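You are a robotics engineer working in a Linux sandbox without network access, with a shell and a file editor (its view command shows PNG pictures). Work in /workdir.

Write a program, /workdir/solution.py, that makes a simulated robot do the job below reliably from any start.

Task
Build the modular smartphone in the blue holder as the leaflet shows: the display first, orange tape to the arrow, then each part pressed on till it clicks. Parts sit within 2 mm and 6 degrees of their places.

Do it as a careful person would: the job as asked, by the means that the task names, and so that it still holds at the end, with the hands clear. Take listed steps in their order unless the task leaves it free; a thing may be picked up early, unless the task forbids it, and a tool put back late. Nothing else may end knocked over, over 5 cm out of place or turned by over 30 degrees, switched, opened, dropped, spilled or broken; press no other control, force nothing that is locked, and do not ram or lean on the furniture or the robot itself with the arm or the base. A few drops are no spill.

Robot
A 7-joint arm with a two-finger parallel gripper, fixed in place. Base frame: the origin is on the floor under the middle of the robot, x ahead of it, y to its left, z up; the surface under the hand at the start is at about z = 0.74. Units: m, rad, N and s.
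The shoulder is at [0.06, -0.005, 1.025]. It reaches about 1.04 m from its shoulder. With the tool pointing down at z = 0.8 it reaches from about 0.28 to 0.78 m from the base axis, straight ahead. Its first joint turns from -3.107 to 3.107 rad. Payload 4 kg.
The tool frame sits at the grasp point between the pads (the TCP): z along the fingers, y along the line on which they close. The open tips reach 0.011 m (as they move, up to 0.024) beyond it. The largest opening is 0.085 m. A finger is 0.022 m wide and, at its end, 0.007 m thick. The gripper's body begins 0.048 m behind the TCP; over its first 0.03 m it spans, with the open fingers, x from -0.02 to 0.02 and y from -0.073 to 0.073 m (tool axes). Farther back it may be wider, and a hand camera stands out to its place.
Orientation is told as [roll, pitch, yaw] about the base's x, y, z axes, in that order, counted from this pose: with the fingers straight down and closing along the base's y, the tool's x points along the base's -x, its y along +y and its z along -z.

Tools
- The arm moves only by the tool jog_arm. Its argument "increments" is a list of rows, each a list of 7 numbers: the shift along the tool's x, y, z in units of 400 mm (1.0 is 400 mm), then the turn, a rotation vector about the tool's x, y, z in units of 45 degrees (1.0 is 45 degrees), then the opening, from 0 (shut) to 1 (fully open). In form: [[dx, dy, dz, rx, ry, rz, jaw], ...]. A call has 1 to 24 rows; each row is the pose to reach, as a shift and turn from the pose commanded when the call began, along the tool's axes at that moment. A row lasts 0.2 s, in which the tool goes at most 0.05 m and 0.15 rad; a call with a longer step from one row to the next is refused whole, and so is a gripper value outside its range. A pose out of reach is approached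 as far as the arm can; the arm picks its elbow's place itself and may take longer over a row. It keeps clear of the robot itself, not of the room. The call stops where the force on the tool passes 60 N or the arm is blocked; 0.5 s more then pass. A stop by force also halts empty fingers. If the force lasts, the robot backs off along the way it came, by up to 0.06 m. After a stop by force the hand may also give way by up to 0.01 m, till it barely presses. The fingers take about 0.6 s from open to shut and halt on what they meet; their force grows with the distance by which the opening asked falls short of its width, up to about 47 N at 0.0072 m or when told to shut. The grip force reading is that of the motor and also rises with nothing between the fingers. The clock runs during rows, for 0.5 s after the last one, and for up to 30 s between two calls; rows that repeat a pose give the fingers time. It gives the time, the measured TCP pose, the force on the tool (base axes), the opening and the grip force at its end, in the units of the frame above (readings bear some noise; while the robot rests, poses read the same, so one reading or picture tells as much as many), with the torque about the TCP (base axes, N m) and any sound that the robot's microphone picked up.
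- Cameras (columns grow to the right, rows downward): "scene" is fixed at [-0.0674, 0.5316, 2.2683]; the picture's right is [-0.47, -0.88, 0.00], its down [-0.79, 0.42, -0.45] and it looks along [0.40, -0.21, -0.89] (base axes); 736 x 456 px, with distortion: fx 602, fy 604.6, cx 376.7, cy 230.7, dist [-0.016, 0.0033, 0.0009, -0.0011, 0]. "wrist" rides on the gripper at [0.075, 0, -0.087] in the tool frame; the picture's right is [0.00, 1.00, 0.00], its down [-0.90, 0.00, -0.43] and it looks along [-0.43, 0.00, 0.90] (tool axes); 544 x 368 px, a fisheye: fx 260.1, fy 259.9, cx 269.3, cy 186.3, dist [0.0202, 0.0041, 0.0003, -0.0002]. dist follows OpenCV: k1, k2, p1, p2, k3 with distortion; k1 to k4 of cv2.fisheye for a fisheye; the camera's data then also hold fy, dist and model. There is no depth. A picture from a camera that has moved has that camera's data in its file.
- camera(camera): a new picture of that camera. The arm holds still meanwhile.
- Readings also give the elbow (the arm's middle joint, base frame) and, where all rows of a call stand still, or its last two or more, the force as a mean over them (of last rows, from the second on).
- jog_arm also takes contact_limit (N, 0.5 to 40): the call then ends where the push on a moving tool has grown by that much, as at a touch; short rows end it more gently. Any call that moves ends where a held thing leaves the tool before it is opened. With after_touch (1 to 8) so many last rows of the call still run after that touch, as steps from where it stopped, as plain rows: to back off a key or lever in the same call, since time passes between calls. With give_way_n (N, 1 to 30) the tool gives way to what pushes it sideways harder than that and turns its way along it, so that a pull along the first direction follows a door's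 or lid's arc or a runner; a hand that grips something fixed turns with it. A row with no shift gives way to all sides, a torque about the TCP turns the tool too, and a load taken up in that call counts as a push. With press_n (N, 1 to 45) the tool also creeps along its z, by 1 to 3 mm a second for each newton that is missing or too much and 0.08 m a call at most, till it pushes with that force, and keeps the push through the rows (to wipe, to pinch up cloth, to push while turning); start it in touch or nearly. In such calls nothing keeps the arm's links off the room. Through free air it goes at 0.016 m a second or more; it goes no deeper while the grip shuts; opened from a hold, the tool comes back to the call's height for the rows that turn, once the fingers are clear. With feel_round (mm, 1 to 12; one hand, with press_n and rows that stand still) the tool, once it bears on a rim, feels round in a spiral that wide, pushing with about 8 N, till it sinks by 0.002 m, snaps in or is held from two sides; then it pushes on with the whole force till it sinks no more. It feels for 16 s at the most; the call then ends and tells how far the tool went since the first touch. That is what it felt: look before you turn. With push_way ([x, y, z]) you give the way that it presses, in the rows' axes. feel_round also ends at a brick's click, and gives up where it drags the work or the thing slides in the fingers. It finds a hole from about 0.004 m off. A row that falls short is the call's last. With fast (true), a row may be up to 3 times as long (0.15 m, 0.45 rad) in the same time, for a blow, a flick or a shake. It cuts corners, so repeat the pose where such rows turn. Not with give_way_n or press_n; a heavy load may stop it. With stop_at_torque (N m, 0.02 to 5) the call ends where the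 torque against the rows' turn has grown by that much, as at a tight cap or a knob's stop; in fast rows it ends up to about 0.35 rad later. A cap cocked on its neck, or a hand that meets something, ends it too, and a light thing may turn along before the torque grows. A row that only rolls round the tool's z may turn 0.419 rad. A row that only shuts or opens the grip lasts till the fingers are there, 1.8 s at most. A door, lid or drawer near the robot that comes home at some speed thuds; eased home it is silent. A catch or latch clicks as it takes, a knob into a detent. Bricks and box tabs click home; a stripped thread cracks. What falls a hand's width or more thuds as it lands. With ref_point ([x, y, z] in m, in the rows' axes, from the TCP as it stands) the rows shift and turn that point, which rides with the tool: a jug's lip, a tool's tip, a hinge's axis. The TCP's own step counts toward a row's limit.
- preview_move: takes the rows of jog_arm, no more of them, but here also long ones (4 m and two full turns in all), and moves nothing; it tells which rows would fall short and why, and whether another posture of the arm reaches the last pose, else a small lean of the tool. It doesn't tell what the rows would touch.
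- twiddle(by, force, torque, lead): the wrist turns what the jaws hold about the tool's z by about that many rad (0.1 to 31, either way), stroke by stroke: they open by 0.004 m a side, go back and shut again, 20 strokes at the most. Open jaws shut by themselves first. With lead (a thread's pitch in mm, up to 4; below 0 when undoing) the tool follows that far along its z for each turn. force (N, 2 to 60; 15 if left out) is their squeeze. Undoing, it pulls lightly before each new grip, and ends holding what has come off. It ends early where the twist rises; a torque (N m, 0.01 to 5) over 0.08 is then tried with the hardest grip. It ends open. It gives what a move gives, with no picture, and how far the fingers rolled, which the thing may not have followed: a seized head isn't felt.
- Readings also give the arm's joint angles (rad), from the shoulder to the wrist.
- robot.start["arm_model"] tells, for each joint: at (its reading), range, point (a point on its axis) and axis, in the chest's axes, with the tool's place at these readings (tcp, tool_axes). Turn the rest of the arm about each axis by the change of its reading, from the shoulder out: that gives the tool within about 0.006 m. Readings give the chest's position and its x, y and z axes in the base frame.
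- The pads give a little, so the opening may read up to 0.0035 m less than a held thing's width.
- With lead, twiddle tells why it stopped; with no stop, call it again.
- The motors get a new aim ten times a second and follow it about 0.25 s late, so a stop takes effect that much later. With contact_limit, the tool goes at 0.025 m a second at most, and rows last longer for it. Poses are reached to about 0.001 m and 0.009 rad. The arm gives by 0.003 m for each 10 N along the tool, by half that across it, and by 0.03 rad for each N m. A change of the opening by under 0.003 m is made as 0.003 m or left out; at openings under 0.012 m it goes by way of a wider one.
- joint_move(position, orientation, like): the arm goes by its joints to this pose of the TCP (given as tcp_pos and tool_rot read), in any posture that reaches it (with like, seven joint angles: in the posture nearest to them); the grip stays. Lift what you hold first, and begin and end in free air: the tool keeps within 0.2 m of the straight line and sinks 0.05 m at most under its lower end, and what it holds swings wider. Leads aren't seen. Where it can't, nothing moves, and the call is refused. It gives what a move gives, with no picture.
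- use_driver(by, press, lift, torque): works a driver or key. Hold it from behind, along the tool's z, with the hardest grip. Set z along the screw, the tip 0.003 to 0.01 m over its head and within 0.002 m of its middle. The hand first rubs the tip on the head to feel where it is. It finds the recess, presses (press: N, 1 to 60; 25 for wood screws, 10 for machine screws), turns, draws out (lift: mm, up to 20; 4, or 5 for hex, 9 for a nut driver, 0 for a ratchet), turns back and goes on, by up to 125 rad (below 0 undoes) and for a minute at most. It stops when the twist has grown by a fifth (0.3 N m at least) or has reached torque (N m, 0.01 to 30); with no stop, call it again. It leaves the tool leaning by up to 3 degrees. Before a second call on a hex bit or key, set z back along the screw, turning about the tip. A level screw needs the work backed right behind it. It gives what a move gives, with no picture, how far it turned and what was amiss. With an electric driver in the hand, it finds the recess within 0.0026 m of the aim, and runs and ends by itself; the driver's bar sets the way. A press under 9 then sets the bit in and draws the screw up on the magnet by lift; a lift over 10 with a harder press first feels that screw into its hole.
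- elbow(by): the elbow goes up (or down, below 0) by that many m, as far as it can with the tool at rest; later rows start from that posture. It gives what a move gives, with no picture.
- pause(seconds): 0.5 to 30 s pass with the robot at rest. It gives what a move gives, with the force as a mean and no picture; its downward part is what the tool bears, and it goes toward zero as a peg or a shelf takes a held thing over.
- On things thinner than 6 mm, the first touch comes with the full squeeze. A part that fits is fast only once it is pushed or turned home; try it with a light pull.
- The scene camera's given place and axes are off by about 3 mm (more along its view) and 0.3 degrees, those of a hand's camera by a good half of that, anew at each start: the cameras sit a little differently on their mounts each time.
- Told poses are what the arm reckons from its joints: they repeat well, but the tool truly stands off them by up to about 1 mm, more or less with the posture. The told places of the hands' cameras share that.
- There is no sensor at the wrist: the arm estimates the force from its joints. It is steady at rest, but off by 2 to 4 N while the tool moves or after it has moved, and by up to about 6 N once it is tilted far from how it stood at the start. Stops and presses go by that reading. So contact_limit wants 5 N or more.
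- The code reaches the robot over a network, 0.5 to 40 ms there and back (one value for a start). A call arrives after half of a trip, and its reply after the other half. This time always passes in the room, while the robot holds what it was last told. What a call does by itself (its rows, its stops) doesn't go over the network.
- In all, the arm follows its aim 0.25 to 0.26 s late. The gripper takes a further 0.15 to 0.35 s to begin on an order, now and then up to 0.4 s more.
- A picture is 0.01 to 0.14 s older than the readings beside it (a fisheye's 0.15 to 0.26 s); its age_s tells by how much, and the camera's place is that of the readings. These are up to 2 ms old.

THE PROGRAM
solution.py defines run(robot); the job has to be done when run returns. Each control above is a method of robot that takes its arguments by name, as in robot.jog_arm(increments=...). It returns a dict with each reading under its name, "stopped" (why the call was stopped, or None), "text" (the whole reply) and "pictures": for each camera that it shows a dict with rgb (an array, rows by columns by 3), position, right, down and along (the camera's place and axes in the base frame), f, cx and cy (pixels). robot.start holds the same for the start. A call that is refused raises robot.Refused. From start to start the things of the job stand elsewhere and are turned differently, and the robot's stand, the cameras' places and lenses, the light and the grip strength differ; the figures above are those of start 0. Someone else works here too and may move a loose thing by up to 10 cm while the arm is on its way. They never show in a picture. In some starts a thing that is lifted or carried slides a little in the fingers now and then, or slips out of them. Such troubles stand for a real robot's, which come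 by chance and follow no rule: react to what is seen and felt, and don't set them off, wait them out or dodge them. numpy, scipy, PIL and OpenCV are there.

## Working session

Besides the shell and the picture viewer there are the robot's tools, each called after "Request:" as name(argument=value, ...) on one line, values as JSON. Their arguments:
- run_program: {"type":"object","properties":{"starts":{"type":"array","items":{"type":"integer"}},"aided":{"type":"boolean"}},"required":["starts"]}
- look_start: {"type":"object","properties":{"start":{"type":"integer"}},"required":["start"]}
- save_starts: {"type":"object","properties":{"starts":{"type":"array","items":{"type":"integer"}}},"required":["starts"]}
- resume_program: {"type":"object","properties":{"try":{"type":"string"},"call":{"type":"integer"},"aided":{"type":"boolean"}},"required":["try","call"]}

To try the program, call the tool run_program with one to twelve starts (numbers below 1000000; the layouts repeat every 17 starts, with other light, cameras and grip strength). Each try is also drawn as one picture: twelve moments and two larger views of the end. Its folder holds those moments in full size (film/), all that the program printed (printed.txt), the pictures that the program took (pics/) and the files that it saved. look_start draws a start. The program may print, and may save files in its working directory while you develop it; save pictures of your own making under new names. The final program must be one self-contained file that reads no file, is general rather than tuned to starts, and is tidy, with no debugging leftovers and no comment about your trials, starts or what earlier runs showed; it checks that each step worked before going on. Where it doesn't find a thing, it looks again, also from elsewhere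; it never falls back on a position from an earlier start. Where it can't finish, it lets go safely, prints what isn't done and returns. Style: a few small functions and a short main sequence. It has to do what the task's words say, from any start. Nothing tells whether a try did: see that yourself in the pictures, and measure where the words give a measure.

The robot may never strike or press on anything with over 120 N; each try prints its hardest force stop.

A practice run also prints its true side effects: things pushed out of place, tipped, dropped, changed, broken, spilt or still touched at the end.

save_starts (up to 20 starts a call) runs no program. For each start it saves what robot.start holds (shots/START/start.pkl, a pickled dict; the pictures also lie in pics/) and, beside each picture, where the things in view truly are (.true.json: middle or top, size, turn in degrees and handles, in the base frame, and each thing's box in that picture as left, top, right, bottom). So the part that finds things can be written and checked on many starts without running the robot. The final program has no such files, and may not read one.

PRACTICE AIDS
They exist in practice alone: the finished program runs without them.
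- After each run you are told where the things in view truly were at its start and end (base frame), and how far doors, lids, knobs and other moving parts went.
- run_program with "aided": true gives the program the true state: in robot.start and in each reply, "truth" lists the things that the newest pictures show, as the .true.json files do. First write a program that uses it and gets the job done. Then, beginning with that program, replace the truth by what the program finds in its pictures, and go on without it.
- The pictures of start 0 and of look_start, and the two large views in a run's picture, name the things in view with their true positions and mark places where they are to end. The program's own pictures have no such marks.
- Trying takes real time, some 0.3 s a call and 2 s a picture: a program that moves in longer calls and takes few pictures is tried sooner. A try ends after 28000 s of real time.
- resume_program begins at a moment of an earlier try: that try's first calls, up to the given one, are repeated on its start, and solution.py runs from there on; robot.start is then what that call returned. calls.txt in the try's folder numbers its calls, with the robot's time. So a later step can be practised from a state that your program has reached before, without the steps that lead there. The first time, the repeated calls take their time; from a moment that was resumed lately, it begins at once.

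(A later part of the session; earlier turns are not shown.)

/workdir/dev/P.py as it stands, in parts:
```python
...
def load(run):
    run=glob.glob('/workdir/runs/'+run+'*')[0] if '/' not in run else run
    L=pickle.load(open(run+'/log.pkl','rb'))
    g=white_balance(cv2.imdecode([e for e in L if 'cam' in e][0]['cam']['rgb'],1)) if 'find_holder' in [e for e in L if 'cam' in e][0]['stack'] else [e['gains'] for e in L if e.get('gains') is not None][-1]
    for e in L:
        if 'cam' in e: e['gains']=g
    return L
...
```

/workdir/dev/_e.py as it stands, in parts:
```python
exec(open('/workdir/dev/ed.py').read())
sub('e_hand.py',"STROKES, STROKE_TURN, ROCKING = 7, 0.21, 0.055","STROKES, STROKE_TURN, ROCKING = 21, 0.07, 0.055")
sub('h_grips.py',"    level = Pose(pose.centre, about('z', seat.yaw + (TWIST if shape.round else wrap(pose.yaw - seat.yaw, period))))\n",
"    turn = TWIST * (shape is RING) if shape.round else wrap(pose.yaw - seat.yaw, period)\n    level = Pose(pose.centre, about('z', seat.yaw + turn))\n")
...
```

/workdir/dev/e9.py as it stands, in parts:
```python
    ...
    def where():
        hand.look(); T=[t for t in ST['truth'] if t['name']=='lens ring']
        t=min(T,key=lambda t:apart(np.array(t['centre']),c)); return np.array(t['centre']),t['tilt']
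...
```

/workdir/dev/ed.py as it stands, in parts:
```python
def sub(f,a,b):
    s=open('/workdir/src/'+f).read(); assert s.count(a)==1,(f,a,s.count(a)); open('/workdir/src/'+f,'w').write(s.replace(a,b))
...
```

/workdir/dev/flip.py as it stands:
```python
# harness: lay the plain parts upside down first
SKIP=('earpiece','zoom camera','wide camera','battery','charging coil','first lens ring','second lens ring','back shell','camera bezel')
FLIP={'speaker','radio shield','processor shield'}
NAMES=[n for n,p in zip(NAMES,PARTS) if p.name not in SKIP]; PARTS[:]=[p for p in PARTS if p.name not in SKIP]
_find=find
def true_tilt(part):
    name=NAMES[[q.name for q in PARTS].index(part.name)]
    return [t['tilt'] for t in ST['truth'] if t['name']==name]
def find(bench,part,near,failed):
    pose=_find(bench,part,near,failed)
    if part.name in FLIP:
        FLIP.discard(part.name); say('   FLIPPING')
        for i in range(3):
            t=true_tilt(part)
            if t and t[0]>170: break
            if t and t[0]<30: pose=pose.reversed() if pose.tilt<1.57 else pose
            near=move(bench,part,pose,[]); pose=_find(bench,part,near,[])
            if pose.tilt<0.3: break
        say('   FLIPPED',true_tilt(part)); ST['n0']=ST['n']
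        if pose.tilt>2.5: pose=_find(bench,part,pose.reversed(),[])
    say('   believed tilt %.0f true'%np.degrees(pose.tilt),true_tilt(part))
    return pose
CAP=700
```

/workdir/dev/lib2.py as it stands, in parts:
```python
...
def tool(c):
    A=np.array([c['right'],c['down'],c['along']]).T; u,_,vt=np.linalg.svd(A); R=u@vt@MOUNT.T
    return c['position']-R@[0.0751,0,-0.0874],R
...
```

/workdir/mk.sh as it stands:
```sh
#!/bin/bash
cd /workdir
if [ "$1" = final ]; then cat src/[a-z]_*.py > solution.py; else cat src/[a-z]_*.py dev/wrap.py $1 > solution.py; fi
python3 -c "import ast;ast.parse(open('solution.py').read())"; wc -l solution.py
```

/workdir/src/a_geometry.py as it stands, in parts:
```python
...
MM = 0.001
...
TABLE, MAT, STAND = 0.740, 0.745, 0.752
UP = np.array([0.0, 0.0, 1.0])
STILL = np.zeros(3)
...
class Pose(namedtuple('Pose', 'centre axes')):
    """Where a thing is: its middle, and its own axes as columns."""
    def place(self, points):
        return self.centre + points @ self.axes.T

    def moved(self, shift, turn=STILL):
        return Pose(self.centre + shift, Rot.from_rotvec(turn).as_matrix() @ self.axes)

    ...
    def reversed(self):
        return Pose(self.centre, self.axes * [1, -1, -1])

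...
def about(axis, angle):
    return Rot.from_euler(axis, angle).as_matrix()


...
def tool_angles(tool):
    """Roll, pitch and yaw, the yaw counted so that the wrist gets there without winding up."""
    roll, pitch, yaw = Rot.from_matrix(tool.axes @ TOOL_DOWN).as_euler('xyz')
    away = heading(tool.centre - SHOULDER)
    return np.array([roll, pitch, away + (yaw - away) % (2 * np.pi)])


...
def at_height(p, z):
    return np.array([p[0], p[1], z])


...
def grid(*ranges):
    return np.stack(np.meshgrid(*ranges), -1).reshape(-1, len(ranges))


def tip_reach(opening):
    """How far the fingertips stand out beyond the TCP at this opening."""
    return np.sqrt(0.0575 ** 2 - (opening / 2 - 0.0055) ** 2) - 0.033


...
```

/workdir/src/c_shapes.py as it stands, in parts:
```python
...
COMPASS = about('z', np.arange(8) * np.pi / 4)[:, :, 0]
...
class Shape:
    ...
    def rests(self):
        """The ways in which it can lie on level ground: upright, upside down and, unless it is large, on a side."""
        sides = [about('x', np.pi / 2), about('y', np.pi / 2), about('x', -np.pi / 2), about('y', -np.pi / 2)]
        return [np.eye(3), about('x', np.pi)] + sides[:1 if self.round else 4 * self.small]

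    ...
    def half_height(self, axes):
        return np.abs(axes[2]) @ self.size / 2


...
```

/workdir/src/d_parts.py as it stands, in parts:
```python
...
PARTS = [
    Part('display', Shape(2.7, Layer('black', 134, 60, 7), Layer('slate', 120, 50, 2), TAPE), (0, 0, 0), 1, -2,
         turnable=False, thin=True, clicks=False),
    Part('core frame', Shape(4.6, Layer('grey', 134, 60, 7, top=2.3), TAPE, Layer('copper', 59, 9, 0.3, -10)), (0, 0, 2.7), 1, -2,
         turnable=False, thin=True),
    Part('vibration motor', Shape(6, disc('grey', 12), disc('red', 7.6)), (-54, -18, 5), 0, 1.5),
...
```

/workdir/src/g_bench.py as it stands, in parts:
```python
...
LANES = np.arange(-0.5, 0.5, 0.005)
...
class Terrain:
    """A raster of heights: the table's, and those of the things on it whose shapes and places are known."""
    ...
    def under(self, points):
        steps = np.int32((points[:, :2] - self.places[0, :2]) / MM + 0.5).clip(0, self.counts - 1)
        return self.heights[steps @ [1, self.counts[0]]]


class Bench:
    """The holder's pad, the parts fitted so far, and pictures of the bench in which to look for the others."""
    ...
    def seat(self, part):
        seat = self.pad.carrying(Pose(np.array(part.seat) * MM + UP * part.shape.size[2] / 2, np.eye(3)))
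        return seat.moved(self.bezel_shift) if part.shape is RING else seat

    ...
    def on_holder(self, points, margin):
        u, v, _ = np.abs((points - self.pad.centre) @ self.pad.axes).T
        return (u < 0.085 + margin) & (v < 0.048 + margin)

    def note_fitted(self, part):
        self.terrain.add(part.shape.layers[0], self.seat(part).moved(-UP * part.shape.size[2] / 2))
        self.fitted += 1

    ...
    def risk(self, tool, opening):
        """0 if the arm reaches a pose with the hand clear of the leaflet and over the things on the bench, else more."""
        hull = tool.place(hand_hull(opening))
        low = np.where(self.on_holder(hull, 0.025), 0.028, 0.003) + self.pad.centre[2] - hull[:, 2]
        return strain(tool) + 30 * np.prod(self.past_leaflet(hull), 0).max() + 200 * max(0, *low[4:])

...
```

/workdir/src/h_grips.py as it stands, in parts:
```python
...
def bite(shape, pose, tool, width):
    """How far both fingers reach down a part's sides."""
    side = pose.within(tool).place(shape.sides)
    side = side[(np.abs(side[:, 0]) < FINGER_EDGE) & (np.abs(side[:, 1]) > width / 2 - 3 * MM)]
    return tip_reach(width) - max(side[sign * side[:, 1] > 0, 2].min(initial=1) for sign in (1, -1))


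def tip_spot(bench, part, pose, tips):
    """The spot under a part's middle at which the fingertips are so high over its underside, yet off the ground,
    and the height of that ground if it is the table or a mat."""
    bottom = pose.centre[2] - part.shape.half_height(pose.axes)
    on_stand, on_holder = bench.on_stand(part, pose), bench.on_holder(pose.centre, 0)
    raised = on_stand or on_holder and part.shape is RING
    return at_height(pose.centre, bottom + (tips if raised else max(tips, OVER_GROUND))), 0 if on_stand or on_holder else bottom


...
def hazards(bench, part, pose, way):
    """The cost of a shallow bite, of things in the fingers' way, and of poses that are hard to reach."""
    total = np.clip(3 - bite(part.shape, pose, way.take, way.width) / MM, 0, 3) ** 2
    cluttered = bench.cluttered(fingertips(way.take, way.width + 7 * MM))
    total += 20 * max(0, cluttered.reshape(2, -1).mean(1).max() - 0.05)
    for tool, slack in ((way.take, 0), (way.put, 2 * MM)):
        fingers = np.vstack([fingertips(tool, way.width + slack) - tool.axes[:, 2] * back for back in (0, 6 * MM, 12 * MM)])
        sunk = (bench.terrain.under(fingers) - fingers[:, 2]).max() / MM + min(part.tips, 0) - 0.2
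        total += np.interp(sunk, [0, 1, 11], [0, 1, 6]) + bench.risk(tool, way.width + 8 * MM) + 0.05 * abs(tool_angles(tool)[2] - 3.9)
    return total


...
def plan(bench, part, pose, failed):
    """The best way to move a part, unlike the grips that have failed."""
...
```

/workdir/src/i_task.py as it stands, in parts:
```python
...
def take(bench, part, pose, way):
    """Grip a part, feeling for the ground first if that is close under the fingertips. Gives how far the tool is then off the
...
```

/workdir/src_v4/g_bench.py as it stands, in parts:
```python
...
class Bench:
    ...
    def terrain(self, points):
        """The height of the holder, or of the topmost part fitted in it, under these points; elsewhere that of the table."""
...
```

```bash
cd /workdir && awk '/== radio/,0' runs/062_start133/trace.txt | grep -v "press F\|rival_mark" | cut -c1-190 | sed -n '18,26p'; cat dev/P.py; echo ----; cat dev/t66.py; echo ----; head -40 dev/t41.py
```

```text
   inspect #845 at [447. 124. 747.] -> 0.73 [443.3 122.3 742.3] y162.4 t0 err [0.3 1.3 0.3] y-0.6 (tilt 180)
   believed tilt 0 true [180]
   plan [445, 126, 765]@[0, 252] -> [637, 166, 788]@[0, 180] w12 
   take True e [ 0.   0.2 -0.3] w 12.1 F 42
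   carry True w 12.1 F 41
   inspect #902 at [633. 166. 765.] -> 0.56 [633.1 165.8 765.3] y90.0 t0 err [0.1 0.8 0.3] y0.0 (tilt 180)
   believed tilt 180 true [180]
   plan [617, 166, 786]@[57, 180] -> [506, 203, 767]@[-33, 338] w12 ASIDE roll 0 bite 5.1
   take True e [-0.5 -0.3 -0. ] w 12.1 F 44
import glob,pickle,time,sys
sys.path.insert(0,'/workdir/dev')
for f in sorted(glob.glob('/workdir/src/[a-z]_*.py')): exec(compile(open(f).read(),f,'exec'))
np.set_printoptions(suppress=True,precision=2,linewidth=220)
NAMES=['display module','core frame','vibration motor','charging port module','speaker module','module bracket','logic board','sim holder','radio shield','processor shield','earpiece module','zoom camera','wide camera','slim battery','charging coil','teal back shell','camera bezel','lens ring','lens ring']
def save(name, im): cv2.imwrite('/workdir/view/' + name, np.ascontiguousarray(np.clip(im,0,255).astype(np.uint8)[..., ::-1]))
def sheet(ims,n,name='a.png'):
    ims=list(ims)
    while len(ims)%n: ims.append(ims[0]*0)
    save(name,np.vstack([np.hstack(ims[i:i+n]) for i in range(0,len(ims),n)]))
def overlay(pic,shape,pose,size=240,label=''):
    e=shape.edges[in_view(shape.edges,(pic.eye-pose.centre)@pose.axes)]
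    q=pic.project(pose.place(e[:,:3])); c=(q.max(0)+q.min(0))/2; k=size/((q.max(0)-q.min(0)).max()*1.15+10)
    M=np.array([[k,0,size/2-k*c[0]],[0,k,size/2-k*c[1]]])
    im=np.clip(cv2.warpAffine(pic.rgb,M,(size,size),flags=cv2.INTER_CUBIC),0,255).astype(np.uint8)
    for p in q@M[:,:2].T+M[:,2]: cv2.circle(im,tuple(np.int32(p*8)),10,(255,0,255),-1,cv2.LINE_AA,3)
    cv2.putText(im,label,(2,12),0,0.42,(255,255,0),1,cv2.LINE_AA)
    return im
def load(run):
    run=glob.glob('/workdir/runs/'+run+'*')[0] if '/' not in run else run
    L=pickle.load(open(run+'/log.pkl','rb'))
    g=white_balance(cv2.imdecode([e for e in L if 'cam' in e][0]['cam']['rgb'],1)) if 'find_holder' in [e for e in L if 'cam' in e][0]['stack'] else [e['gains'] for e in L if e.get('gains') is not None][-1]
    for e in L:
        if 'cam' in e: e['gains']=g
    return L
def pic(e,mount=None):
    c=dict(e['cam'],rgb=cv2.imdecode(e['cam']['rgb'],1))
    return Picture(c,e['mount'] if mount is None else mount,e['gains'],e['width'])
def cams(L,fn=None,part=None):
    return [e for e in L if 'cam' in e and (fn is None or (e['stack'] and e['stack'][-1]==fn)) and (part is None or e['part']==part)]
class FakeHand: pass

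def ortho(pics,c,xr=(-0.3,0.24),yr=(-0.48,0.48),res=0.001,z=0.748):
    xs=np.arange(xr[1],xr[0],-res); ys=np.arange(yr[1],yr[0],-res)
    X,Y=np.meshgrid(xs,ys,indexing='ij'); P=np.stack([X+c[0],Y+c[1],0*X+z],-1)
    best=np.full(X.shape,9.); out=np.zeros(X.shape+(3,),np.float32)
    for p in pics:
        q=np.float32(p.project(P)); ok=p.clear[p.cells(P)]; d=np.linalg.norm(P-p.eye,axis=-1); d[~ok]=9
        m=d<best; out[m]=cv2.remap(p.rgb,q,None,cv2.INTER_CUBIC)[m]; best[m]=d[m]
    return out
def holder_of(run):
    import re
    l=[l for l in open(glob.glob('/workdir/runs/'+run+'*')[0]+'/trace.txt') if 'fit_mount' in l][-1]
    v=[float(x) for x in re.findall(r'-?[\d.]+',l)[:4]]
    return Pose(np.array(v[:3])*1e-3+UP*0.008,about('z',np.radians(v[3])))
----
from t41 import *
def ang(t): return '%s@%s'%((t.centre*1e3).round(0).astype(int).tolist(),np.degrees(tool_angles(t))[1:].round(0).astype(int).tolist())
def one(case):
    m=re.search(r'-> ([\d.]+) \[(.*?)\] y(\S+) t0',case[4])
    if not m: return
    lines=[l.strip() for l in open(case[0]+'/trace.txt')]; nx=lines[lines.index(case[4])+1:][:2]; nx=[l for l in nx if l.startswith('plan')]
    if not nx: return
    b,part,p,t=setup(case); b.pictures=b.close
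    pose=Pose(np.array(m[2].split(),float)*MM,about('z',np.radians(float(m[3])))); t0=time.time()
    w=plan(b,part,pose,[]); s='%s -> %s'%(ang(w.take),ang(w.put))
    a=np.array(re.findall(r'-?\d+',s),float); o=np.array(re.findall(r'-?\d+',nx[0])[:10],float)
    if np.abs(a-o).max()>2 and not case[5]: return '%s %s old %s new %s %s %.1f'%(case[0][-2:],part.name[:8],o[[3,4,9]].astype(int),a[[3,4,9]].astype(int),(a-o)[:3],hazards(b,part,pose,w))
    return ''
if __name__=='__main__':
    R=Pool(2).map(one,cases(sys.argv[1]),chunksize=8)
    for r in R:
        if r: print(r)
    print(sum(r is not None for r in R))
----
# offline re-run of logged inspect calls: t41.py 'glob' [filter regex]
from P import *
import re,os
from multiprocessing import Pool
def cases(pat,flt=''):
    out=[]
    for d in sorted(glob.glob('/workdir/runs/'+pat+'*')):
        if not os.path.exists(d+'/trace.txt'): continue
        part=None
        for l in open(d+'/trace.txt'):
            if l.startswith('=='): part=l[3:l.index('#')].strip(); handled=False
            if ' plan ' in l: handled=True
            m=re.match(r'\s*inspect #(\d+) at \[(.*?)\]',l)
            if m and part and re.search(flt,d.split('/')[-1]+' '+part+' '+l): out.append((d,part,int(m[1]),np.array(m[2].split(),float)*MM,l.strip(),handled))
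    return out
LC={}
def setup(case):
    d,name,n,p,line,_=case
    if d not in LC: LC.clear(); LC[d]=load(d)
    L=LC[d]; k=[q.name for q in PARTS].index(name)
    l=[l for l in open(d+'/trace.txt') if l.strip().startswith('calibrate')][-1]; v=[float(x) for x in re.findall(r'-?[\d.]+',l)[:4]]
    b=Bench.__new__(Bench); b.pad=Pose(np.array(v[:3])*MM,about('z',np.radians(v[3]))); b.fitted=0; b.emptied=[]; b.bezel_shift=STILL; b.terrain=Terrain(b.pad); b.blocked=np.ones_like(LANES); b.taken=set()
    for q in PARTS[:k]: b.note_fitted(q)
    E=[e for e in L if 'cam' in e and e['n']>n and 'inspect' in e['stack']][:3]
    close=[pic(e) for e in E][::-1]
    for q in close: q.holder=q.cover(b.pad.place(HOLDER_HULL))
    b.close=close; b.close_views=lambda *a:close
    T=[t for e in E for t in e.get('truth') or [] if t['name']==NAMES[k]]
    t=min(T,key=lambda t:apart(np.array(t['centre']),p)) if T else None
    return b,PARTS[k],p,t
def one(case):
    b,part,p,t=setup(case); t0=time.time()
    m,pose=b.inspect(part,p,0.02 if t is None or apart(np.array(t['centre']),p)<0.015 else 0.04,Pose(p,about('z',np.radians(t['yaw']) if t else 0)) if case[5] else None)
    s='%s %s #%d %.1fs: %.2f'%(case[0][-11:],part.name[:9],case[2],time.time()-t0,m); bad=t is not None and apart(np.array(t['centre']),p)<0.04
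    if pose and t:
        e=(pose.centre-t['centre'])*1e3; y=np.degrees(wrap(pose.yaw-np.radians(t['yaw']),np.pi if part.turnable else 2*np.pi))
        bad=np.abs(e).max()>2.4 or abs(np.degrees(pose.tilt)-t['tilt'])>8 or (t['tilt']<5 and not part.shape.round and abs(y)>3 and part.name!='speaker')
        s+=' err %s y%.0f t%.0f/%d'%(e.round(1),y,np.degrees(pose.tilt),t['tilt'])
    elif pose: bad=m>0.4; s+=" ghost %s t%.0f"%((pose.centre*1e3).round(0),np.degrees(pose.tilt))
    return bad or (t is not None and pose is not None and m<0.5),s
```

```bash
cd /workdir && cat > dev/t83.py <<'E'
# synthetic: loose parts lying on the phone; does the planned take clamp something fitted?
from P import *
from multiprocessing import Pool
def ang(t): return '%s@%s'%((t.centre*1e3).round(0).astype(int).tolist(),np.degrees(tool_angles(t))[1:].round(0).astype(int).tolist())
def bench(k,pad):
    b=Bench.__new__(Bench); b.pad=Pose(np.array(pad)*MM,about('z',-np.pi/2)); b.fitted=0; b.emptied=[]; b.bezel_shift=STILL; b.terrain=Terrain(b.pad); b.blocked=np.ones_like(LANES); b.taken=set()
    t0=b.terrain.heights.copy()
    for q in PARTS[:k]: b.note_fitted(q)
    b.phone=Terrain(b.pad); b.phone.heights=np.where(b.terrain.heights>t0,b.terrain.heights,0)
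    b.floor=b.terrain.under; b.cluttered=lambda p:np.zeros(len(p)); b.free_place=lambda s,p:at_height(b.pad.centre,TABLE)-[0.14,0,0]
    return b
def clamp(b,w):
    out=[]
    for s in(-1,1):
        p=w.take.place(grid(np.linspace(-.011,.011,23),[s*(w.width/2+0.2*MM)],tip_reach(w.width)-np.arange(0,25)*MM))
        out.append(max(0,(b.phone.under(p)-p[:,2]).max()*1e3))
    return out
def one(a):
    k,seed=a; rng=np.random.default_rng(seed); part=PARTS[k]; b=bench(k,[(585,145,756),(685,195,756),(535,195,756)][seed%3]); sh=part.shape
    if seed<6: pose=b.seat(part); pose=pose.reversed() if seed>=3 else pose.moved(UP*MM)
    else:
        for _ in range(200):
            rest=sh.rests[0 if rng.random()<.55 or not sh.small else rng.integers(len(sh.rests))]
            pose=Pose(b.pad.place(np.r_[rng.uniform(-1,1,2)*[.075,.04],0]),about('z',rng.uniform(0,7))@rest)
            pts=pose.place(sh.sides); h=b.terrain.under(pts); pose=Pose(at_height(pose.centre,h.max()+sh.half_height(rest)),pose.axes)
            if ((pts[h>h.max()-MM]-pose.centre)@COMPASS.T).max(0).min()>0: break
    w=plan(b,part,pose,[]); c=clamp(b,w)
    return k,seed,c,bite(sh,pose,w.take,w.width)*1e3,w.seats,ang(w.take),w.width*1e3,np.degrees(pose.tilt),(w.take.centre-pose.centre)*1e3
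if __name__=='__main__':
    R=Pool(2).map(one,[(k,s) for k in range(1,19) for s in range(24 if PARTS[k].shape.small or PARTS[k].shape.size.max()<.06 else 3) if not(3<=s<6 and not PARTS[k].shape.plain)],chunksize=4)
    pickle.dump(R,open(sys.argv[1],'wb'))
    for r in R:
        if 3<=r[1]<6: print('reversed in seat',PARTS[r[0]].name,np.round(r[2],1),'bite %.1f'%r[3],r[5],r[6],r[8].round(0))
        elif r[1]<3 and max(r[2])>0: print('in seat',PARTS[r[0]].name,np.round(r[2],1),'bite %.1f'%r[3],r[5],r[6])
    F=[r for r in R if r[1]>=6]
    print(len(F),'both',sum(min(r[2])>0 for r in F),'one',sum(max(r[2])>0 for r in F),'one>1',sum(max(r[2])>1 for r in F),'bite<2',sum(r[3]<2 for r in F),'bite<1',sum(r[3]<1 for r in F),'direct',sum(r[4] for r in F))
E
export OMP_NUM_THREADS=1; cd dev; time python3 t83.py /tmp/old.pkl
```

```text
Still running in the background as job /tmp/bash_jobs.1000/bde75648de5f (pid 13860).
```

```bash
cat /tmp/bash_jobs.1000/bde75648de5f/stdout /tmp/bash_jobs.1000/bde75648de5f/stderr; ps aux --sort=-%cpu | head -6
```

```text
USER       PID %CPU %MEM    VSZ   RSS TTY      STAT START   TIME COMMAND
root         1  0.4  0.3  66672 14656 ?        S<Ll 00:22   5:17 /process_api --firecracker-init --addr 0.0.0.0:2024 --max-ws-buffer-size 32768 --block-local-connections --log-vsock-port 5002 --control-vsock-port 5001 --listen-vsock-port 2024 --tcp-readiness-only --auth-required
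root     14179  0.2  0.0      0     0 ?        I    21:44   0:00 [kdamond.0]
```

```bash
kill -- -$(cat /tmp/bash_jobs.1000/bde75648de5f/pid); sleep 1; cd /workdir/dev && export OMP_NUM_THREADS=1 && sed -i 's/^    k,seed=a; rng/    import gc; gc.collect(); k,seed=a; rng/' t83.py && time timeout 500 python3 t83.py /tmp/old.pkl
```

```text
reversed in seat speaker [0.  1.4] bite 5.7 [581, 199, 784]@[57, 180] 16.0 [-20.   0.  20.]
reversed in seat speaker [0.  1.4] bite 5.7 [681, 249, 784]@[57, 180] 16.0 [-20.   0.  20.]
reversed in seat speaker [0.  1.4] bite 5.7 [531, 249, 784]@[57, 180] 16.0 [-20.   0.  20.]
reversed in seat radio shield [0 0] bite 5.2 [588, 115, 787]@[0, 180] 12.0 [ 5.  0. 22.]
reversed in seat radio shield [0 0] bite 5.1 [667, 165, 786]@[57, 180] 12.0 [-16.   0.  20.]
reversed in seat radio shield [0 0] bite 5.2 [538, 165, 787]@[0, 180] 12.0 [ 5.  0. 22.]
reversed in seat processor shield [0 0] bite 5.2 [600, 115, 787]@[0, 180] 12.0 [ 0.  0. 22.]
reversed in seat processor shield [0.4 0. ] bite 5.1 [679, 165, 786]@[57, 180] 12.0 [-21.   0.  20.]
reversed in seat processor shield [0 0] bite 5.2 [550, 165, 787]@[0, 180] 12.0 [ 0.  0. 22.]
288 both 22 one 30 one>1 6 bite<2 22 bite<1 0 direct 190
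real	5m15.046s
user	10m11.952s
sys	0m1.012s
```

```bash
cd /workdir/dev && export OMP_NUM_THREADS=1 && python3 - <<'E'
s=open('t83.py').read()
s=s.replace("w.width/2+0.2*MM","w.width/2-1*MM").replace("range(24 if","range(16 if").replace("max(r[2])>0:","max(r[2])>0.4:").replace("sum(min(r[2])>0 for","sum(min(r[2])>0.4 for").replace("sum(max(r[2])>0 for","sum(max(r[2])>0.4 for")
s+="""    for r in F:
        if max(r[2])>0.4 or r[3]<1.5: print(PARTS[r[0]].name,r[1],np.round(r[2],1),'bite %.1f'%r[3],r[4],r[5],'w%.0f t%.0f'%(r[6],r[7]))
"""
open('t83.py','w').write(s)
E
timeout 280 python3 t83.py /tmp/old.pkl; python3 - <<'E'
exec(open('/workdir/dev/ed.py').read())
sub('h_grips.py','''    """The cost of a shallow bite, of things in the fingers' way, and of poses that are hard to reach."""''',
'''    """The cost of a shallow bite, of things in the fingers' way, and of poses that are hard to reach. Fingers that reach in
    beside a fitted part cost most, for they may lift the whole phone."""''')
sub('h_grips.py',"for tool, slack in ((way.take, 0), (way.put, 2 * MM)):","for tool, slack, weight in ((way.take, 0, 8 if bench.on_holder(pose.centre, 0) else 1), (way.put, 2 * MM, 1)):")
sub('h_grips.py',"""        total += np.interp(sunk, [0, 1, 11], [0, 1, 6]) + bench.risk(tool, way.width + 8 * MM) + 0.05 * abs(tool_angles(tool)[2] - 3.9)
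""","""        total += weight * np.interp(sunk, [0, 1, 11], [0, 1, 6]) + bench.risk(tool, way.width + 8 * MM)
        total += 0.05 * abs(tool_angles(tool)[2] - 3.9)
""")
E
echo ======; timeout 280 python3 t83.py /tmp/new.pkl
```

```text
reversed in seat speaker [1.4 1.4] bite 5.7 [581, 199, 784]@[57, 180] 16.0 [-20.   0.  20.]
reversed in seat speaker [1.4 1.4] bite 5.7 [681, 249, 784]@[57, 180] 16.0 [-20.   0.  20.]
reversed in seat speaker [1.4 1.4] bite 5.7 [531, 249, 784]@[57, 180] 16.0 [-20.   0.  20.]
in seat module bracket [0.  0.6] bite 4.6 [572, 199, 790]@[5, 180] 18.000000000000004
in seat module bracket [0.  0.6] bite 4.6 [672, 249, 790]@[5, 180] 18.000000000000004
in seat module bracket [0.  0.6] bite 4.6 [522, 249, 790]@[5, 180] 18.000000000000004
reversed in seat radio shield [0 0] bite 5.2 [588, 115, 787]@[0, 180] 12.0 [ 5.  0. 22.]
reversed in seat radio shield [0 0] bite 5.1 [667, 165, 786]@[57, 180] 12.0 [-16.   0.  20.]
reversed in seat radio shield [0 0] bite 5.2 [538, 165, 787]@[0, 180] 12.0 [ 5.  0. 22.]
reversed in seat processor shield [0 0] bite 5.2 [600, 115, 787]@[0, 180] 12.0 [ 0.  0. 22.]
reversed in seat processor shield [0.4 0.4] bite 5.1 [679, 165, 786]@[57, 180] 12.0 [-21.   0.  20.]
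reversed in seat processor shield [0 0] bite 5.2 [550, 165, 787]@[0, 180] 12.0 [ 0.  0. 22.]
160 both 2 one 4 one>1 4 bite<2 14 bite<1 0 direct 99
logic board 6 [0 0] bite 1.2 True [599, 125, 784]@[20, 132] w52 t0
logic board 7 [0 0] bite 1.2 True [669, 200, 784]@[20, 112] w52 t0
logic board 8 [0 0] bite 1.2 True [521, 122, 784]@[20, 316] w52 t0
logic board 9 [0 0] bite 1.3 True [573, 149, 785]@[25, 206] w52 t0
logic board 10 [0 0] bite 1.2 True [711, 157, 784]@[20, 194] w52 t0
logic board 11 [0 0] bite 1.2 True [543, 195, 784]@[20, 192] w52 t0
logic board 12 [0 0] bite 1.2 True [597, 80, 784]@[20, 170] w52 t0
logic board 13 [0 0] bite 1.2 True [694, 128, 784]@[20, 181] w52 t0
logic board 14 [0 0] bite 1.2 True [556, 188, 784]@[20, 287] w52 t0
logic board 15 [0 0] bite 1.2 True [573, 98, 784]@[20, 198] w52 t0
radio shield 15 [12.8 12.8] bite 8.8 False [554, 163, 773]@[0, 139] w12 t90
zoom camera 15 [12.8 12.8] bite 10.8 False [554, 163, 773]@[0, 139] w12 t90
first lens ring 13 [2.8 0. ] bite 12.1 False [670, 141, 796]@[0, 121] w14 t90
second lens ring 13 [2.8 0. ] bite 12.1 False [670, 141, 796]@[0, 121] w14 t90
======
reversed in seat speaker [0 0] bite 5.8 [603, 199, 786]@[0, 180] 16.0 [ 2.  0. 22.]
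reversed in seat speaker [0 0] bite 5.8 [704, 249, 786]@[0, 180] 16.0 [ 2.  0. 22.]
reversed in seat speaker [0 0] bite 5.8 [554, 249, 786]@[0, 180] 16.0 [ 2.  0. 22.]
in seat module bracket [0.  0.6] bite 4.6 [572, 199, 790]@[5, 180] 18.000000000000004
in seat module bracket [0.  0.6] bite 4.6 [672, 249, 790]@[5, 180] 18.000000000000004
in seat module bracket [0.  0.6] bite 4.6 [522, 249, 790]@[5, 180] 18.000000000000004
reversed in seat radio shield [0 0] bite 5.2 [588, 115, 787]@[0, 180] 12.0 [ 5.  0. 22.]
reversed in seat radio shield [0 0] bite 5.1 [667, 165, 786]@[57, 180] 12.0 [-16.   0.  20.]
reversed in seat radio shield [0 0] bite 5.2 [538, 165, 787]@[0, 180] 12.0 [ 5.  0. 22.]
reversed in seat processor shield [0 0] bite 5.2 [600, 115, 787]@[0, 180] 12.0 [ 0.  0. 22.]
reversed in seat processor shield [0.4 0.4] bite 5.1 [679, 165, 786]@[57, 180] 12.0 [-21.   0.  20.]
reversed in seat processor shield [0 0] bite 5.2 [550, 165, 787]@[0, 180] 12.0 [ 0.  0. 22.]
160 both 0 one 0 one>1 0 bite<2 19 bite<1 5 direct 91
logic board 6 [0 0] bite 1.2 True [599, 125, 784]@[20, 132] w52 t0
logic board 7 [0 0] bite 1.2 True [669, 200, 784]@[20, 112] w52 t0
logic board 8 [0 0] bite 1.2 True [521, 122, 784]@[20, 316] w52 t0
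logic board 9 [0 0] bite 1.3 True [573, 149, 785]@[25, 206] w52 t0
logic board 10 [0 0] bite 1.2 True [711, 157, 784]@[20, 194] w52 t0
logic board 11 [0 0] bite 1.2 True [543, 195, 784]@[20, 192] w52 t0
logic board 12 [0 0] bite 1.2 True [597, 80, 784]@[20, 170] w52 t0
logic board 13 [0 0] bite 1.2 True [694, 128, 784]@[20, 181] w52 t0
logic board 14 [0 0] bite 1.2 True [556, 188, 784]@[20, 287] w52 t0
logic board 15 [0 0] bite 1.2 True [573, 98, 784]@[20, 198] w52 t0
radio shield 12 [0 0] bite -16.0 False [588, 220, 793]@[0, 223] w9 t180
radio shield 15 [0 0] bite -4.2 False [549, 168, 786]@[0, 229] w5 t90
zoom camera 12 [0 0] bite -16.0 False [588, 220, 794]@[0, 223] w11 t180
zoom camera 14 [0 0] bite -9.2 False [500, 158, 793]@[0, 259] w5 t90
zoom camera 15 [0 0] bite -2.2 False [549, 168, 786]@[0, 229] w5 t90
```

```bash
cd /workdir/dev && export OMP_NUM_THREADS=1 && cp ../src_v7/h_grips.py ../src/ && python3 - <<'E'
exec(open('/workdir/dev/ed.py').read())
sub('h_grips.py','''def tip_spot(''','''def overlap(bench, tool, width):
    """How far the closed fingers' inner faces reach down beside a fitted part, by which they would lift the whole phone."""
    faces = tool.place(grid(np.linspace(-0.0125, 0.0125, 11), np.array([-1, 1]) * (width - MM) / 2,
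                            tip_reach(width) - np.arange(0, 16, 1.5) * MM))
    heights = bench.terrain.under(faces)
    return (heights - faces[:, 2])[heights > bench.pad.centre[2] + MM].max(initial=0)


def tip_spot(''')
sub('h_grips.py','''    cluttered = bench.cluttered(''','''    total += 8 * np.clip(overlap(bench, way.take, way.width) / MM - 0.35, 0, 1)
    cluttered = bench.cluttered(''')
s=open('t83.py').read()
s=s.replace("    w=plan(b,part,pose,[]); c=clamp(b,w)","    if seed<6: pose=pose.moved(rng.normal(size=3)*0.4*MM,UP*rng.normal()*0.02)\n    w=plan(b,part,pose,[]); c=clamp(b,w)")
s=s.replace("elif r[1]<3 and max(r[2])>0.4: print('in seat',PARTS[r[0]].name,np.round(r[2],1),'bite %.1f'%r[3],r[5],r[6])","elif r[1]<3: print('in seat',PARTS[r[0]].name,np.round(r[2],1),'bite %.1f'%r[3],r[4],r[5],'w%.0f'%r[6],r[8].round(0))").replace("if max(r[2])>0.4 or r[3]<1.5","if max(r[2])>0.4 or r[3]<1.1")
open('t83.py','w').write(s)
E
timeout 500 python3 t83.py /tmp/new.pkl
```

```text
in seat core frame [0 0] bite 2.8 True [585, 135, 780]@[55, 270] w60 [  0. -10.  18.]
in seat core frame [0 0] bite 2.8 True [685, 185, 780]@[55, 269] w60 [ -0. -10.  18.]
in seat core frame [0 0] bite 2.8 True [535, 185, 780]@[55, 267] w60 [ -0. -10.  18.]
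in seat vibration motor [0 0] bite 4.5 True [567, 199, 788]@[0, 180] w12 [ 0.  0. 23.]
in seat vibration motor [0 0] bite 4.5 True [667, 249, 788]@[0, 180] w12 [ 0.  0. 23.]
in seat vibration motor [0 0] bite 4.5 True [517, 249, 788]@[0, 180] w12 [ 0.  0. 23.]
in seat charging port [0 0] bite 4.5 True [583, 199, 788]@[0, 180] w16 [ 0.  0. 23.]
in seat charging port [0 0] bite 4.5 True [683, 249, 788]@[0, 179] w16 [ 0.  0. 23.]
in seat charging port [0 0] bite 4.5 True [533, 249, 788]@[0, 177] w16 [ 0.  0. 23.]
in seat speaker [0 0] bite 4.5 True [603, 199, 788]@[0, 180] w16 [ 2.  0. 23.]
in seat speaker [0 0] bite 4.5 True [703, 249, 788]@[0, 179] w16 [ 2. -0. 23.]
in seat speaker [0 0] bite 4.5 True [553, 249, 788]@[0, 177] w16 [ 2. -0. 23.]
reversed in seat speaker [0 0] bite 6.0 [604, 198, 786]@[0, 179] 16.000000000000004 [ 2. -0. 21.]
reversed in seat speaker [0 0] bite 6.5 [703, 249, 786]@[0, 181] 15.999999999999996 [ 2.  0. 21.]
reversed in seat speaker [0 0] bite 5.7 [553, 248, 786]@[0, 180] 15.999999999999996 [ 2.  0. 22.]
in seat module bracket [0.  1.3] bite 4.5 True [583, 199, 791]@[5, 180] w18 [-2. -0. 23.]
in seat module bracket [0.  0.5] bite 4.6 True [672, 250, 791]@[5, 179] w18 [-13.   0.  23.]
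in seat module bracket [0.  0.2] bite 4.6 True [524, 249, 791]@[10, 177] w18 [-11.   1.  24.]
in seat logic board [0 0] bite 1.2 True [585, 102, 786]@[20, 270] w52 [ 0. -0. 22.]
in seat logic board [0 0] bite 1.2 True [685, 153, 786]@[20, 269] w52 [-0. -0. 22.]
in seat logic board [0 0] bite 1.2 True [535, 152, 785]@[20, 267] w52 [-0. -0. 22.]
in seat SIM holder [0 0] bite 4.5 True [568, 115, 789]@[0, 180] w12 [ 0.  0. 22.]
in seat SIM holder [0 0] bite 4.5 True [668, 165, 789]@[0, 179] w12 [ 0.  0. 22.]
in seat SIM holder [0 0] bite 4.5 True [518, 165, 789]@[0, 177] w12 [ 0.  0. 22.]
in seat radio shield [0 0] bite 4.5 True [587, 115, 789]@[0, 180] w12 [ 4.  0. 22.]
in seat radio shield [0 0] bite 4.5 True [689, 165, 789]@[0, 179] w12 [ 6. -0. 22.]
in seat radio shield [0 0] bite 4.5 True [539, 165, 789]@[0, 177] w12 [ 6. -0. 22.]
reversed in seat radio shield [0 0] bite 5.4 [589, 114, 787]@[0, 179] 12.000000000000004 [ 5. -0. 22.]
reversed in seat radio shield [0 0] bite 5.9 [688, 165, 787]@[0, 181] 11.999999999999998 [ 5.  0. 21.]
reversed in seat radio shield [0 0] bite 5.1 [538, 165, 787]@[0, 180] 11.999999999999998 [ 5.  0. 22.]
in seat processor shield [0 0] bite 4.5 True [600, 115, 789]@[0, 180] w12 [ 0.  0. 22.]
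in seat processor shield [0 0] bite 4.5 True [702, 165, 789]@[0, 179] w12 [ 2. -0. 22.]
in seat processor shield [0 0] bite 4.5 True [552, 165, 789]@[0, 177] w12 [ 2. -0. 22.]
reversed in seat processor shield [0 0] bite 5.4 [601, 114, 787]@[0, 179] 12.000000000000004 [ 0.  0. 22.]
reversed in seat processor shield [0 0] bite 5.9 [702, 165, 787]@[0, 181] 11.999999999999998 [ 2.  0. 21.]
reversed in seat processor shield [0 0] bite 5.1 [552, 165, 787]@[0, 180] 11.999999999999998 [ 2.  0. 22.]
in seat earpiece [0 0] bite 4.5 True [569, 89, 789]@[0, 180] w12 [ 0.  0. 22.]
in seat earpiece [0 0] bite 4.5 True [669, 140, 789]@[0, 179] w12 [ 0.  0. 22.]
in seat earpiece [0 0] bite 4.5 True [519, 139, 789]@[0, 177] w12 [ 0.  0. 22.]
in seat zoom camera [0 0] bite 4.5 True [590, 89, 789]@[0, 180] w12 [ 4.  0. 22.]
in seat zoom camera [0 0] bite 4.5 True [690, 140, 789]@[0, 179] w12 [ 4. -0. 22.]
in seat zoom camera [0 0] bite 4.5 True [540, 139, 789]@[0, 177] w12 [ 4. -0. 22.]
in seat wide camera [0 0] bite 4.5 True [604, 89, 789]@[0, 180] w12 [ 2.  0. 22.]
in seat wide camera [0 0] bite 4.5 True [706, 140, 789]@[0, 179] w12 [ 4. -0. 22.]
in seat wide camera [0 0] bite 4.5 True [556, 139, 789]@[0, 177] w12 [ 4. -0. 22.]
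in seat battery [0 0] bite 4.5 True [585, 155, 786]@[0, 270] w42 [ 0.  0. 21.]
in seat battery [0 0] bite 4.5 True [685, 205, 786]@[0, 269] w42 [ 0.  0. 21.]
in seat battery [0 0] bite 4.5 True [535, 205, 786]@[0, 267] w42 [ 0.  0. 21.]
in seat charging coil [0 0] bite 4.8 True [585, 157, 787]@[0, 270] w46 [ 0.  0. 20.]
in seat charging coil [0.2 0. ] bite 4.7 True [685, 205, 788]@[5, 269] w46 [-0. -2. 20.]
in seat charging coil [0 0] bite 4.7 True [535, 207, 788]@[10, 267] w46 [ 0.  0. 21.]
in seat back shell [0 0] bite 7.0 True [585, 145, 784]@[0, 270] w60 [ 0.  0. 17.]
in seat back shell [0 0] bite 7.0 True [685, 195, 784]@[0, 269] w60 [ 0.  0. 17.]
in seat back shell [0 0] bite 7.0 True [535, 195, 784]@[0, 267] w60 [ 0.  0. 17.]
in seat camera bezel [0 0] bite 2.8 True [593, 89, 799]@[20, 180] w17 [-1. -0. 25.]
in seat camera bezel [0 0] bite 2.8 True [693, 140, 799]@[20, 179] w17 [-1.  0. 25.]
in seat camera bezel [0 0] bite 2.8 True [543, 139, 799]@[20, 177] w17 [-1.  0. 25.]
in seat first lens ring [0 0] bite 4.3 True [602, 89, 799]@[0, 189] w14 [ 0.  0. 22.]
in seat first lens ring [0 0] bite 4.3 True [702, 140, 799]@[0, 189] w14 [ 0.  0. 22.]
in seat first lens ring [0 0] bite 4.3 True [552, 139, 799]@[0, 189] w14 [ 0.  0. 22.]
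in seat second lens ring [0 0] bite 4.3 True [582, 89, 799]@[0, 189] w14 [-4. -1. 22.]
in seat second lens ring [0 0] bite 4.3 True [682, 139, 799]@[0, 189] w14 [-4. -1. 22.]
in seat second lens ring [0 0] bite 4.3 True [532, 139, 799]@[0, 189] w14 [-4. -1. 22.]
160 both 0 one 1 one>1 0 bite<2 16 bite<1 3 direct 99
module bracket 6 [0.1 0.6] bite 3.5 False [550, 118, 786]@[29, 183] w18 t180
radio shield 15 [0 0] bite -4.2 False [549, 168, 786]@[0, 229] w5 t90
zoom camera 14 [0 0] bite -9.2 False [500, 158, 793]@[0, 259] w5 t90
zoom camera 15 [0 0] bite -2.2 False [549, 168, 786]@[0, 229] w5 t90
```

```bash
cd /workdir && python3 - <<'E'
import pickle,numpy as np
o=pickle.load(open('/tmp/old.pkl','rb')); n=pickle.load(open('/tmp/new.pkl','rb'))
print([r[5] for r in o if r[0]==1])
for a,b in zip(o,n):
    if a[1]>=6 and a[5]!=b[5]: print(a[0],a[1],a[5],np.round(a[2],1),'%.1f'%a[3],a[4],'->',b[5],np.round(b[2],1),'%.1f'%b[3],b[4])
E
./mk.sh dev/flip.py
```

```text
['[585, 135, 780]@[55, 270]', '[685, 185, 780]@[55, 270]', '[535, 185, 780]@[55, 270]']
2 14 [561, 152, 784]@[57, 257] [0 0] 8.7 False -> [564, 165, 786]@[0, 257] [0 0] 5.8 False
3 10 [639, 137, 784]@[57, 206] [0 0] 5.7 False -> [657, 146, 786]@[0, 206] [0 0] 5.8 False
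4 10 [639, 137, 784]@[57, 206] [0 0] 5.7 False -> [657, 146, 786]@[0, 206] [0 0] 5.8 False
5 6 [572, 102, 782]@[57, 273] [0 0] 2.0 False -> [550, 118, 786]@[29, 183] [0.1 0.6] 3.5 False
6 9 [573, 149, 785]@[25, 206] [0 0] 1.3 True -> [574, 150, 784]@[20, 206] [0 0] 1.1 True
7 10 [661, 133, 785]@[57, 231] [0 0] 5.1 False -> [672, 146, 787]@[0, 231] [0 0] 4.8 False
8 10 [661, 133, 785]@[57, 231] [0 0] 5.1 False -> [667, 140, 787]@[0, 231] [0 0] 4.8 False
8 15 [554, 163, 773]@[0, 139] [12.8 12.8] 8.8 False -> [549, 168, 786]@[0, 229] [0 0] -4.2 False
9 9 [605, 137, 786]@[0, 287] [0 0] 11.8 False -> [607, 130, 787]@[0, 197] [0 0] 10.2 False
9 10 [661, 133, 785]@[57, 231] [0 0] 5.1 False -> [667, 140, 787]@[0, 231] [0 0] 4.8 False
10 10 [661, 133, 785]@[57, 231] [0 0] 5.1 False -> [666, 138, 787]@[0, 231] [0 0] 4.8 False
11 14 [493, 159, 773]@[0, 169] [0 0] 10.8 False -> [500, 158, 793]@[0, 259] [0 0] -9.2 False
11 15 [554, 163, 773]@[0, 139] [12.8 12.8] 10.8 False -> [549, 168, 786]@[0, 229] [0 0] -2.2 False
17 13 [670, 141, 796]@[0, 121] [2.8 0. ] 12.1 False -> [666, 148, 799]@[0, 301] [0 0] 9.1 False
17 14 [561, 152, 794]@[57, 257] [0 0] 6.9 False -> [564, 165, 796]@[0, 257] [0 0] 3.8 False
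18 13 [670, 141, 796]@[0, 121] [2.8 0. ] 12.1 False -> [666, 148, 799]@[0, 301] [0 0] 9.1 False
18 14 [561, 152, 794]@[57, 257] [0 0] 6.9 False -> [564, 165, 796]@[0, 257] [0 0] 3.8 False
1526 solution.py
```

Request:
run_program(starts=[133,126,131,128], aided=true)

```text
start 133: the program ran to its end; ended at 1508 s after 1136 calls; force stops 0; side effects: none; picture: runs/063_start133/film.png
truly, at the start (base frame, m): display module middle [0.515, 0.447, 0.753], turned -90.0 degrees; core frame middle [0.61, 0.447, 0.754], turned -90.0 degrees; speaker module middle [0.539, 0.092, 0.755], turned -108.0 degrees; charging port module middle [0.523, 0.042, 0.755], turned -108.0 degrees; vibration motor middle [0.507, -0.007, 0.755], turned -108.0 degrees; module bracket middle [0.657, -0.111, 0.754], turned -108.0 degrees; logic board middle [0.515, 0.333, 0.753], turned -90.0 degrees; processor shield middle [0.491, -0.057, 0.754], turned -108.0 degrees; radio shield middle [0.592, 0.074, 0.754], turned -108.0 degrees; sim holder middle [0.575, 0.025, 0.754], turned -108.0 degrees; wide camera middle [0.559, -0.024, 0.754], turned -108.0 degrees; zoom camera middle [0.543, -0.074, 0.754], turned -108.0 degrees; slim battery middle [0.61, 0.333, 0.755], turned -90.0 degrees; charging coil middle [0.705, 0.333, 0.754], turned -90.0 degrees; teal back shell middle [0.705, 0.447, 0.755], turned -90.0 degrees; camera bezel middle [0.681, -0.037, 0.754], turned -108.0 degrees
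truly, at the end (base frame, m): display module middle [0.635, 0.195, 0.757], turned -90.0 degrees; core frame middle [0.635, 0.195, 0.761], turned -90.0 degrees; module bracket middle [0.635, 0.249, 0.766], turned -90.0 degrees; logic board middle [0.635, 0.153, 0.763], turned -90.0 degrees; processor shield middle [0.65, 0.165, 0.766], turned -90.0 degrees; radio shield middle [0.633, 0.165, 0.766], turned -90.0 degrees; sim holder middle [0.618, 0.165, 0.766], turned -90.0 degrees; wide camera middle [0.559, -0.024, 0.754], turned -108.0 degrees; zoom camera middle [0.543, -0.074, 0.754], turned -108.0 degrees; earpiece module middle [0.644, 0.057, 0.754], turned -108.0 degrees; slim battery middle [0.61, 0.333, 0.755], turned -90.0 degrees; charging coil middle [0.705, 0.333, 0.754], turned -90.0 degrees; teal back shell middle [0.705, 0.447, 0.755], turned -90.0 degrees; camera bezel middle [0.681, -0.037, 0.754], turned -108.0 degrees; lens ring middle [0.686, -0.055, 0.747], turned -50.0 degrees; phone leaflet middle [0.883, 0.175, 0.873], turned -89.0 degrees
calls 1136 snaps 9 pops 0 last processor shield real 1268 cpu 193

start 126: the program ran to its end; ended at 1741 s after 1351 calls; force stops 0; side effects: none; picture: runs/063_start126/film.png
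truly, at the start (base frame, m): display module middle [0.478, 0.381, 0.753], turned -88.0 degrees; core frame middle [0.573, 0.385, 0.754], turned -88.0 degrees; speaker module middle [0.487, -0.005, 0.755], turned -90.0 degrees; charging port module middle [0.487, -0.057, 0.755], turned -90.0 degrees; vibration motor middle [0.487, -0.109, 0.755], turned -90.0 degrees; module bracket middle [0.662, -0.161, 0.754], turned -90.0 degrees; logic board middle [0.483, 0.267, 0.753], turned -88.0 degrees; processor shield middle [0.487, -0.161, 0.754], turned -90.0 degrees; radio shield middle [0.542, -0.005, 0.754], turned -90.0 degrees; sim holder middle [0.542, -0.057, 0.754], turned -90.0 degrees; wide camera middle [0.542, -0.109, 0.754], turned -90.0 degrees; zoom camera middle [0.542, -0.161, 0.754], turned -90.0 degrees; earpiece module middle [0.597, -0.005, 0.754], turned -90.0 degrees; slim battery middle [0.578, 0.271, 0.755], turned -88.0 degrees; charging coil middle [0.673, 0.275, 0.754], turned -88.0 degrees; teal back shell middle [0.668, 0.389, 0.755], turned -88.0 degrees
truly, at the end (base frame, m): core frame middle [0.585, 0.145, 0.761], turned -90.0 degrees; module bracket middle [0.585, 0.199, 0.766], turned -90.0 degrees; logic board middle [0.585, 0.102, 0.763], turned -90.0 degrees; processor shield middle [0.6, 0.115, 0.766], turned 90.0 degrees; radio shield middle [0.583, 0.115, 0.766], turned 90.0 degrees; sim holder middle [0.568, 0.115, 0.766], turned -90.0 degrees; wide camera middle [0.542, -0.109, 0.754], turned -90.0 degrees; zoom camera middle [0.542, -0.161, 0.754], turned -90.0 degrees; earpiece module middle [0.597, -0.005, 0.754], turned -90.0 degrees; slim battery middle [0.578, 0.271, 0.755], turned -88.0 degrees; charging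 coil middle [0.673, 0.275, 0.754], turned -88.0 degrees; teal back shell middle [0.668, 0.389, 0.755], turned -88.0 degrees; camera bezel middle [0.662, -0.083, 0.754], turned -90.0 degrees; lens ring middle [0.478, 0.131, 0.742], turned -7.0 degrees; lens ring middle [0.551, -0.134, 0.747], turned -52.0 degrees; phone leaflet middle [0.839, 0.145, 0.873], turned -90.0 degrees
calls 1351 snaps 9 pops 0 last processor shield real 1395 cpu 166

start 131: the program ran to its end; ended at 1491 s after 1124 calls; force stops 0; side effects: none; picture: runs/063_start131/film.png
truly, at the start (base frame, m): display module middle [0.556, 0.438, 0.753], turned -87.0 degrees; core frame middle [0.651, 0.443, 0.754], turned -87.0 degrees; speaker module middle [0.552, 0.079, 0.755], turned -101.0 degrees; charging port module middle [0.542, 0.028, 0.755], turned -101.0 degrees; vibration motor middle [0.532, -0.023, 0.755], turned -101.0 degrees; module bracket middle [0.694, -0.108, 0.754], turned -101.0 degrees; logic board middle [0.561, 0.324, 0.753], turned -87.0 degrees; processor shield middle [0.522, -0.074, 0.754], turned -101.0 degrees; radio shield middle [0.606, 0.068, 0.754], turned -101.0 degrees; sim holder middle [0.596, 0.017, 0.754], turned -101.0 degrees; wide camera middle [0.586, -0.034, 0.754], turned -101.0 degrees; zoom camera middle [0.576, -0.085, 0.754], turned -101.0 degrees; earpiece module middle [0.66, 0.058, 0.754], turned -101.0 degrees; slim battery middle [0.656, 0.329, 0.755], turned -87.0 degrees; charging coil middle [0.751, 0.333, 0.754], turned -87.0 degrees; teal back shell middle [0.746, 0.447, 0.755], turned -87.0 degrees
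truly, at the end (base frame, m): display module middle [0.685, 0.195, 0.757], turned -90.0 degrees; core frame middle [0.685, 0.195, 0.761], turned -90.0 degrees; module bracket middle [0.685, 0.249, 0.766], turned -90.0 degrees; logic board middle [0.685, 0.152, 0.763], turned -90.0 degrees; processor shield middle [0.7, 0.165, 0.766], turned 90.0 degrees; radio shield middle [0.683, 0.165, 0.766], turned 91.0 degrees; sim holder middle [0.668, 0.165, 0.766], turned -90.0 degrees; wide camera middle [0.586, -0.034, 0.754], turned -101.0 degrees; zoom camera middle [0.576, -0.085, 0.754], turned -101.0 degrees; earpiece module middle [0.66, 0.058, 0.754], turned -101.0 degrees; slim battery middle [0.656, 0.329, 0.755], turned -87.0 degrees; charging coil middle [0.751, 0.333, 0.754], turned -87.0 degrees; teal back shell middle [0.746, 0.447, 0.755], turned -87.0 degrees; camera bezel middle [0.709, -0.031, 0.754], turned -101.0 degrees; lens ring middle [0.675, -0.045, 0.747], turned -137.0 degrees; lens ring middle [0.803, 0.156, 0.742], turned 177.0 degrees
calls 1124 snaps 9 pops 0 last processor shield real 1212 cpu 170

start 128: the program ran to its end; ended at 1737 s after 1336 calls; force stops 0; side effects: none; picture: runs/063_start128/film.png
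truly, at the start (base frame, m): display module middle [0.535, 0.336, 0.753], turned -91.0 degrees; core frame middle [0.629, 0.335, 0.754], turned -91.0 degrees; speaker module middle [0.54, -0.041, 0.755], turned -83.0 degrees; charging port module middle [0.546, -0.093, 0.755], turned -83.0 degrees; vibration motor middle [0.552, -0.144, 0.755], turned -83.0 degrees; module bracket middle [0.732, -0.175, 0.754], turned -83.0 degrees; logic board middle [0.533, 0.222, 0.753], turned -91.0 degrees; processor shield middle [0.559, -0.196, 0.754], turned -83.0 degrees; radio shield middle [0.594, -0.034, 0.754], turned -83.0 degrees; sim holder middle [0.601, -0.086, 0.754], turned -83.0 degrees; wide camera middle [0.607, -0.138, 0.754], turned -83.0 degrees; zoom camera middle [0.613, -0.189, 0.754], turned -83.0 degrees; earpiece module middle [0.649, -0.028, 0.754], turned -83.0 degrees; slim battery middle [0.628, 0.221, 0.755], turned -91.0 degrees; charging coil middle [0.723, 0.219, 0.754], turned -91.0 degrees; teal back shell middle [0.724, 0.333, 0.755], turned -91.0 degrees
truly, at the end (base frame, m): display module middle [0.685, 0.095, 0.757], turned -90.0 degrees; core frame middle [0.685, 0.095, 0.761], turned -90.0 degrees; module bracket middle [0.685, 0.149, 0.766], turned -90.0 degrees; logic board middle [0.685, 0.053, 0.763], turned -90.0 degrees; processor shield middle [0.7, 0.065, 0.766], turned -90.0 degrees; radio shield middle [0.683, 0.065, 0.766], turned 90.0 degrees; sim holder middle [0.668, 0.065, 0.766], turned -90.0 degrees; wide camera middle [0.607, -0.138, 0.754], turned -83.0 degrees; zoom camera middle [0.613, -0.189, 0.754], turned -83.0 degrees; earpiece module middle [0.649, -0.028, 0.754], turned -83.0 degrees; slim battery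 middle [0.628, 0.221, 0.755], turned -91.0 degrees; charging coil middle [0.723, 0.219, 0.754], turned -91.0 degrees; teal back shell middle [0.724, 0.333, 0.755], turned -91.0 degrees; camera bezel middle [0.723, -0.097, 0.754], turned -83.0 degrees; lens ring middle [0.623, -0.066, 0.747], turned 14.0 degrees; lens ring middle [0.517, -0.228, 0.742], turned 75.0 degrees
calls 1336 snaps 9 pops 0 last processor shield real 1387 cpu 165
```

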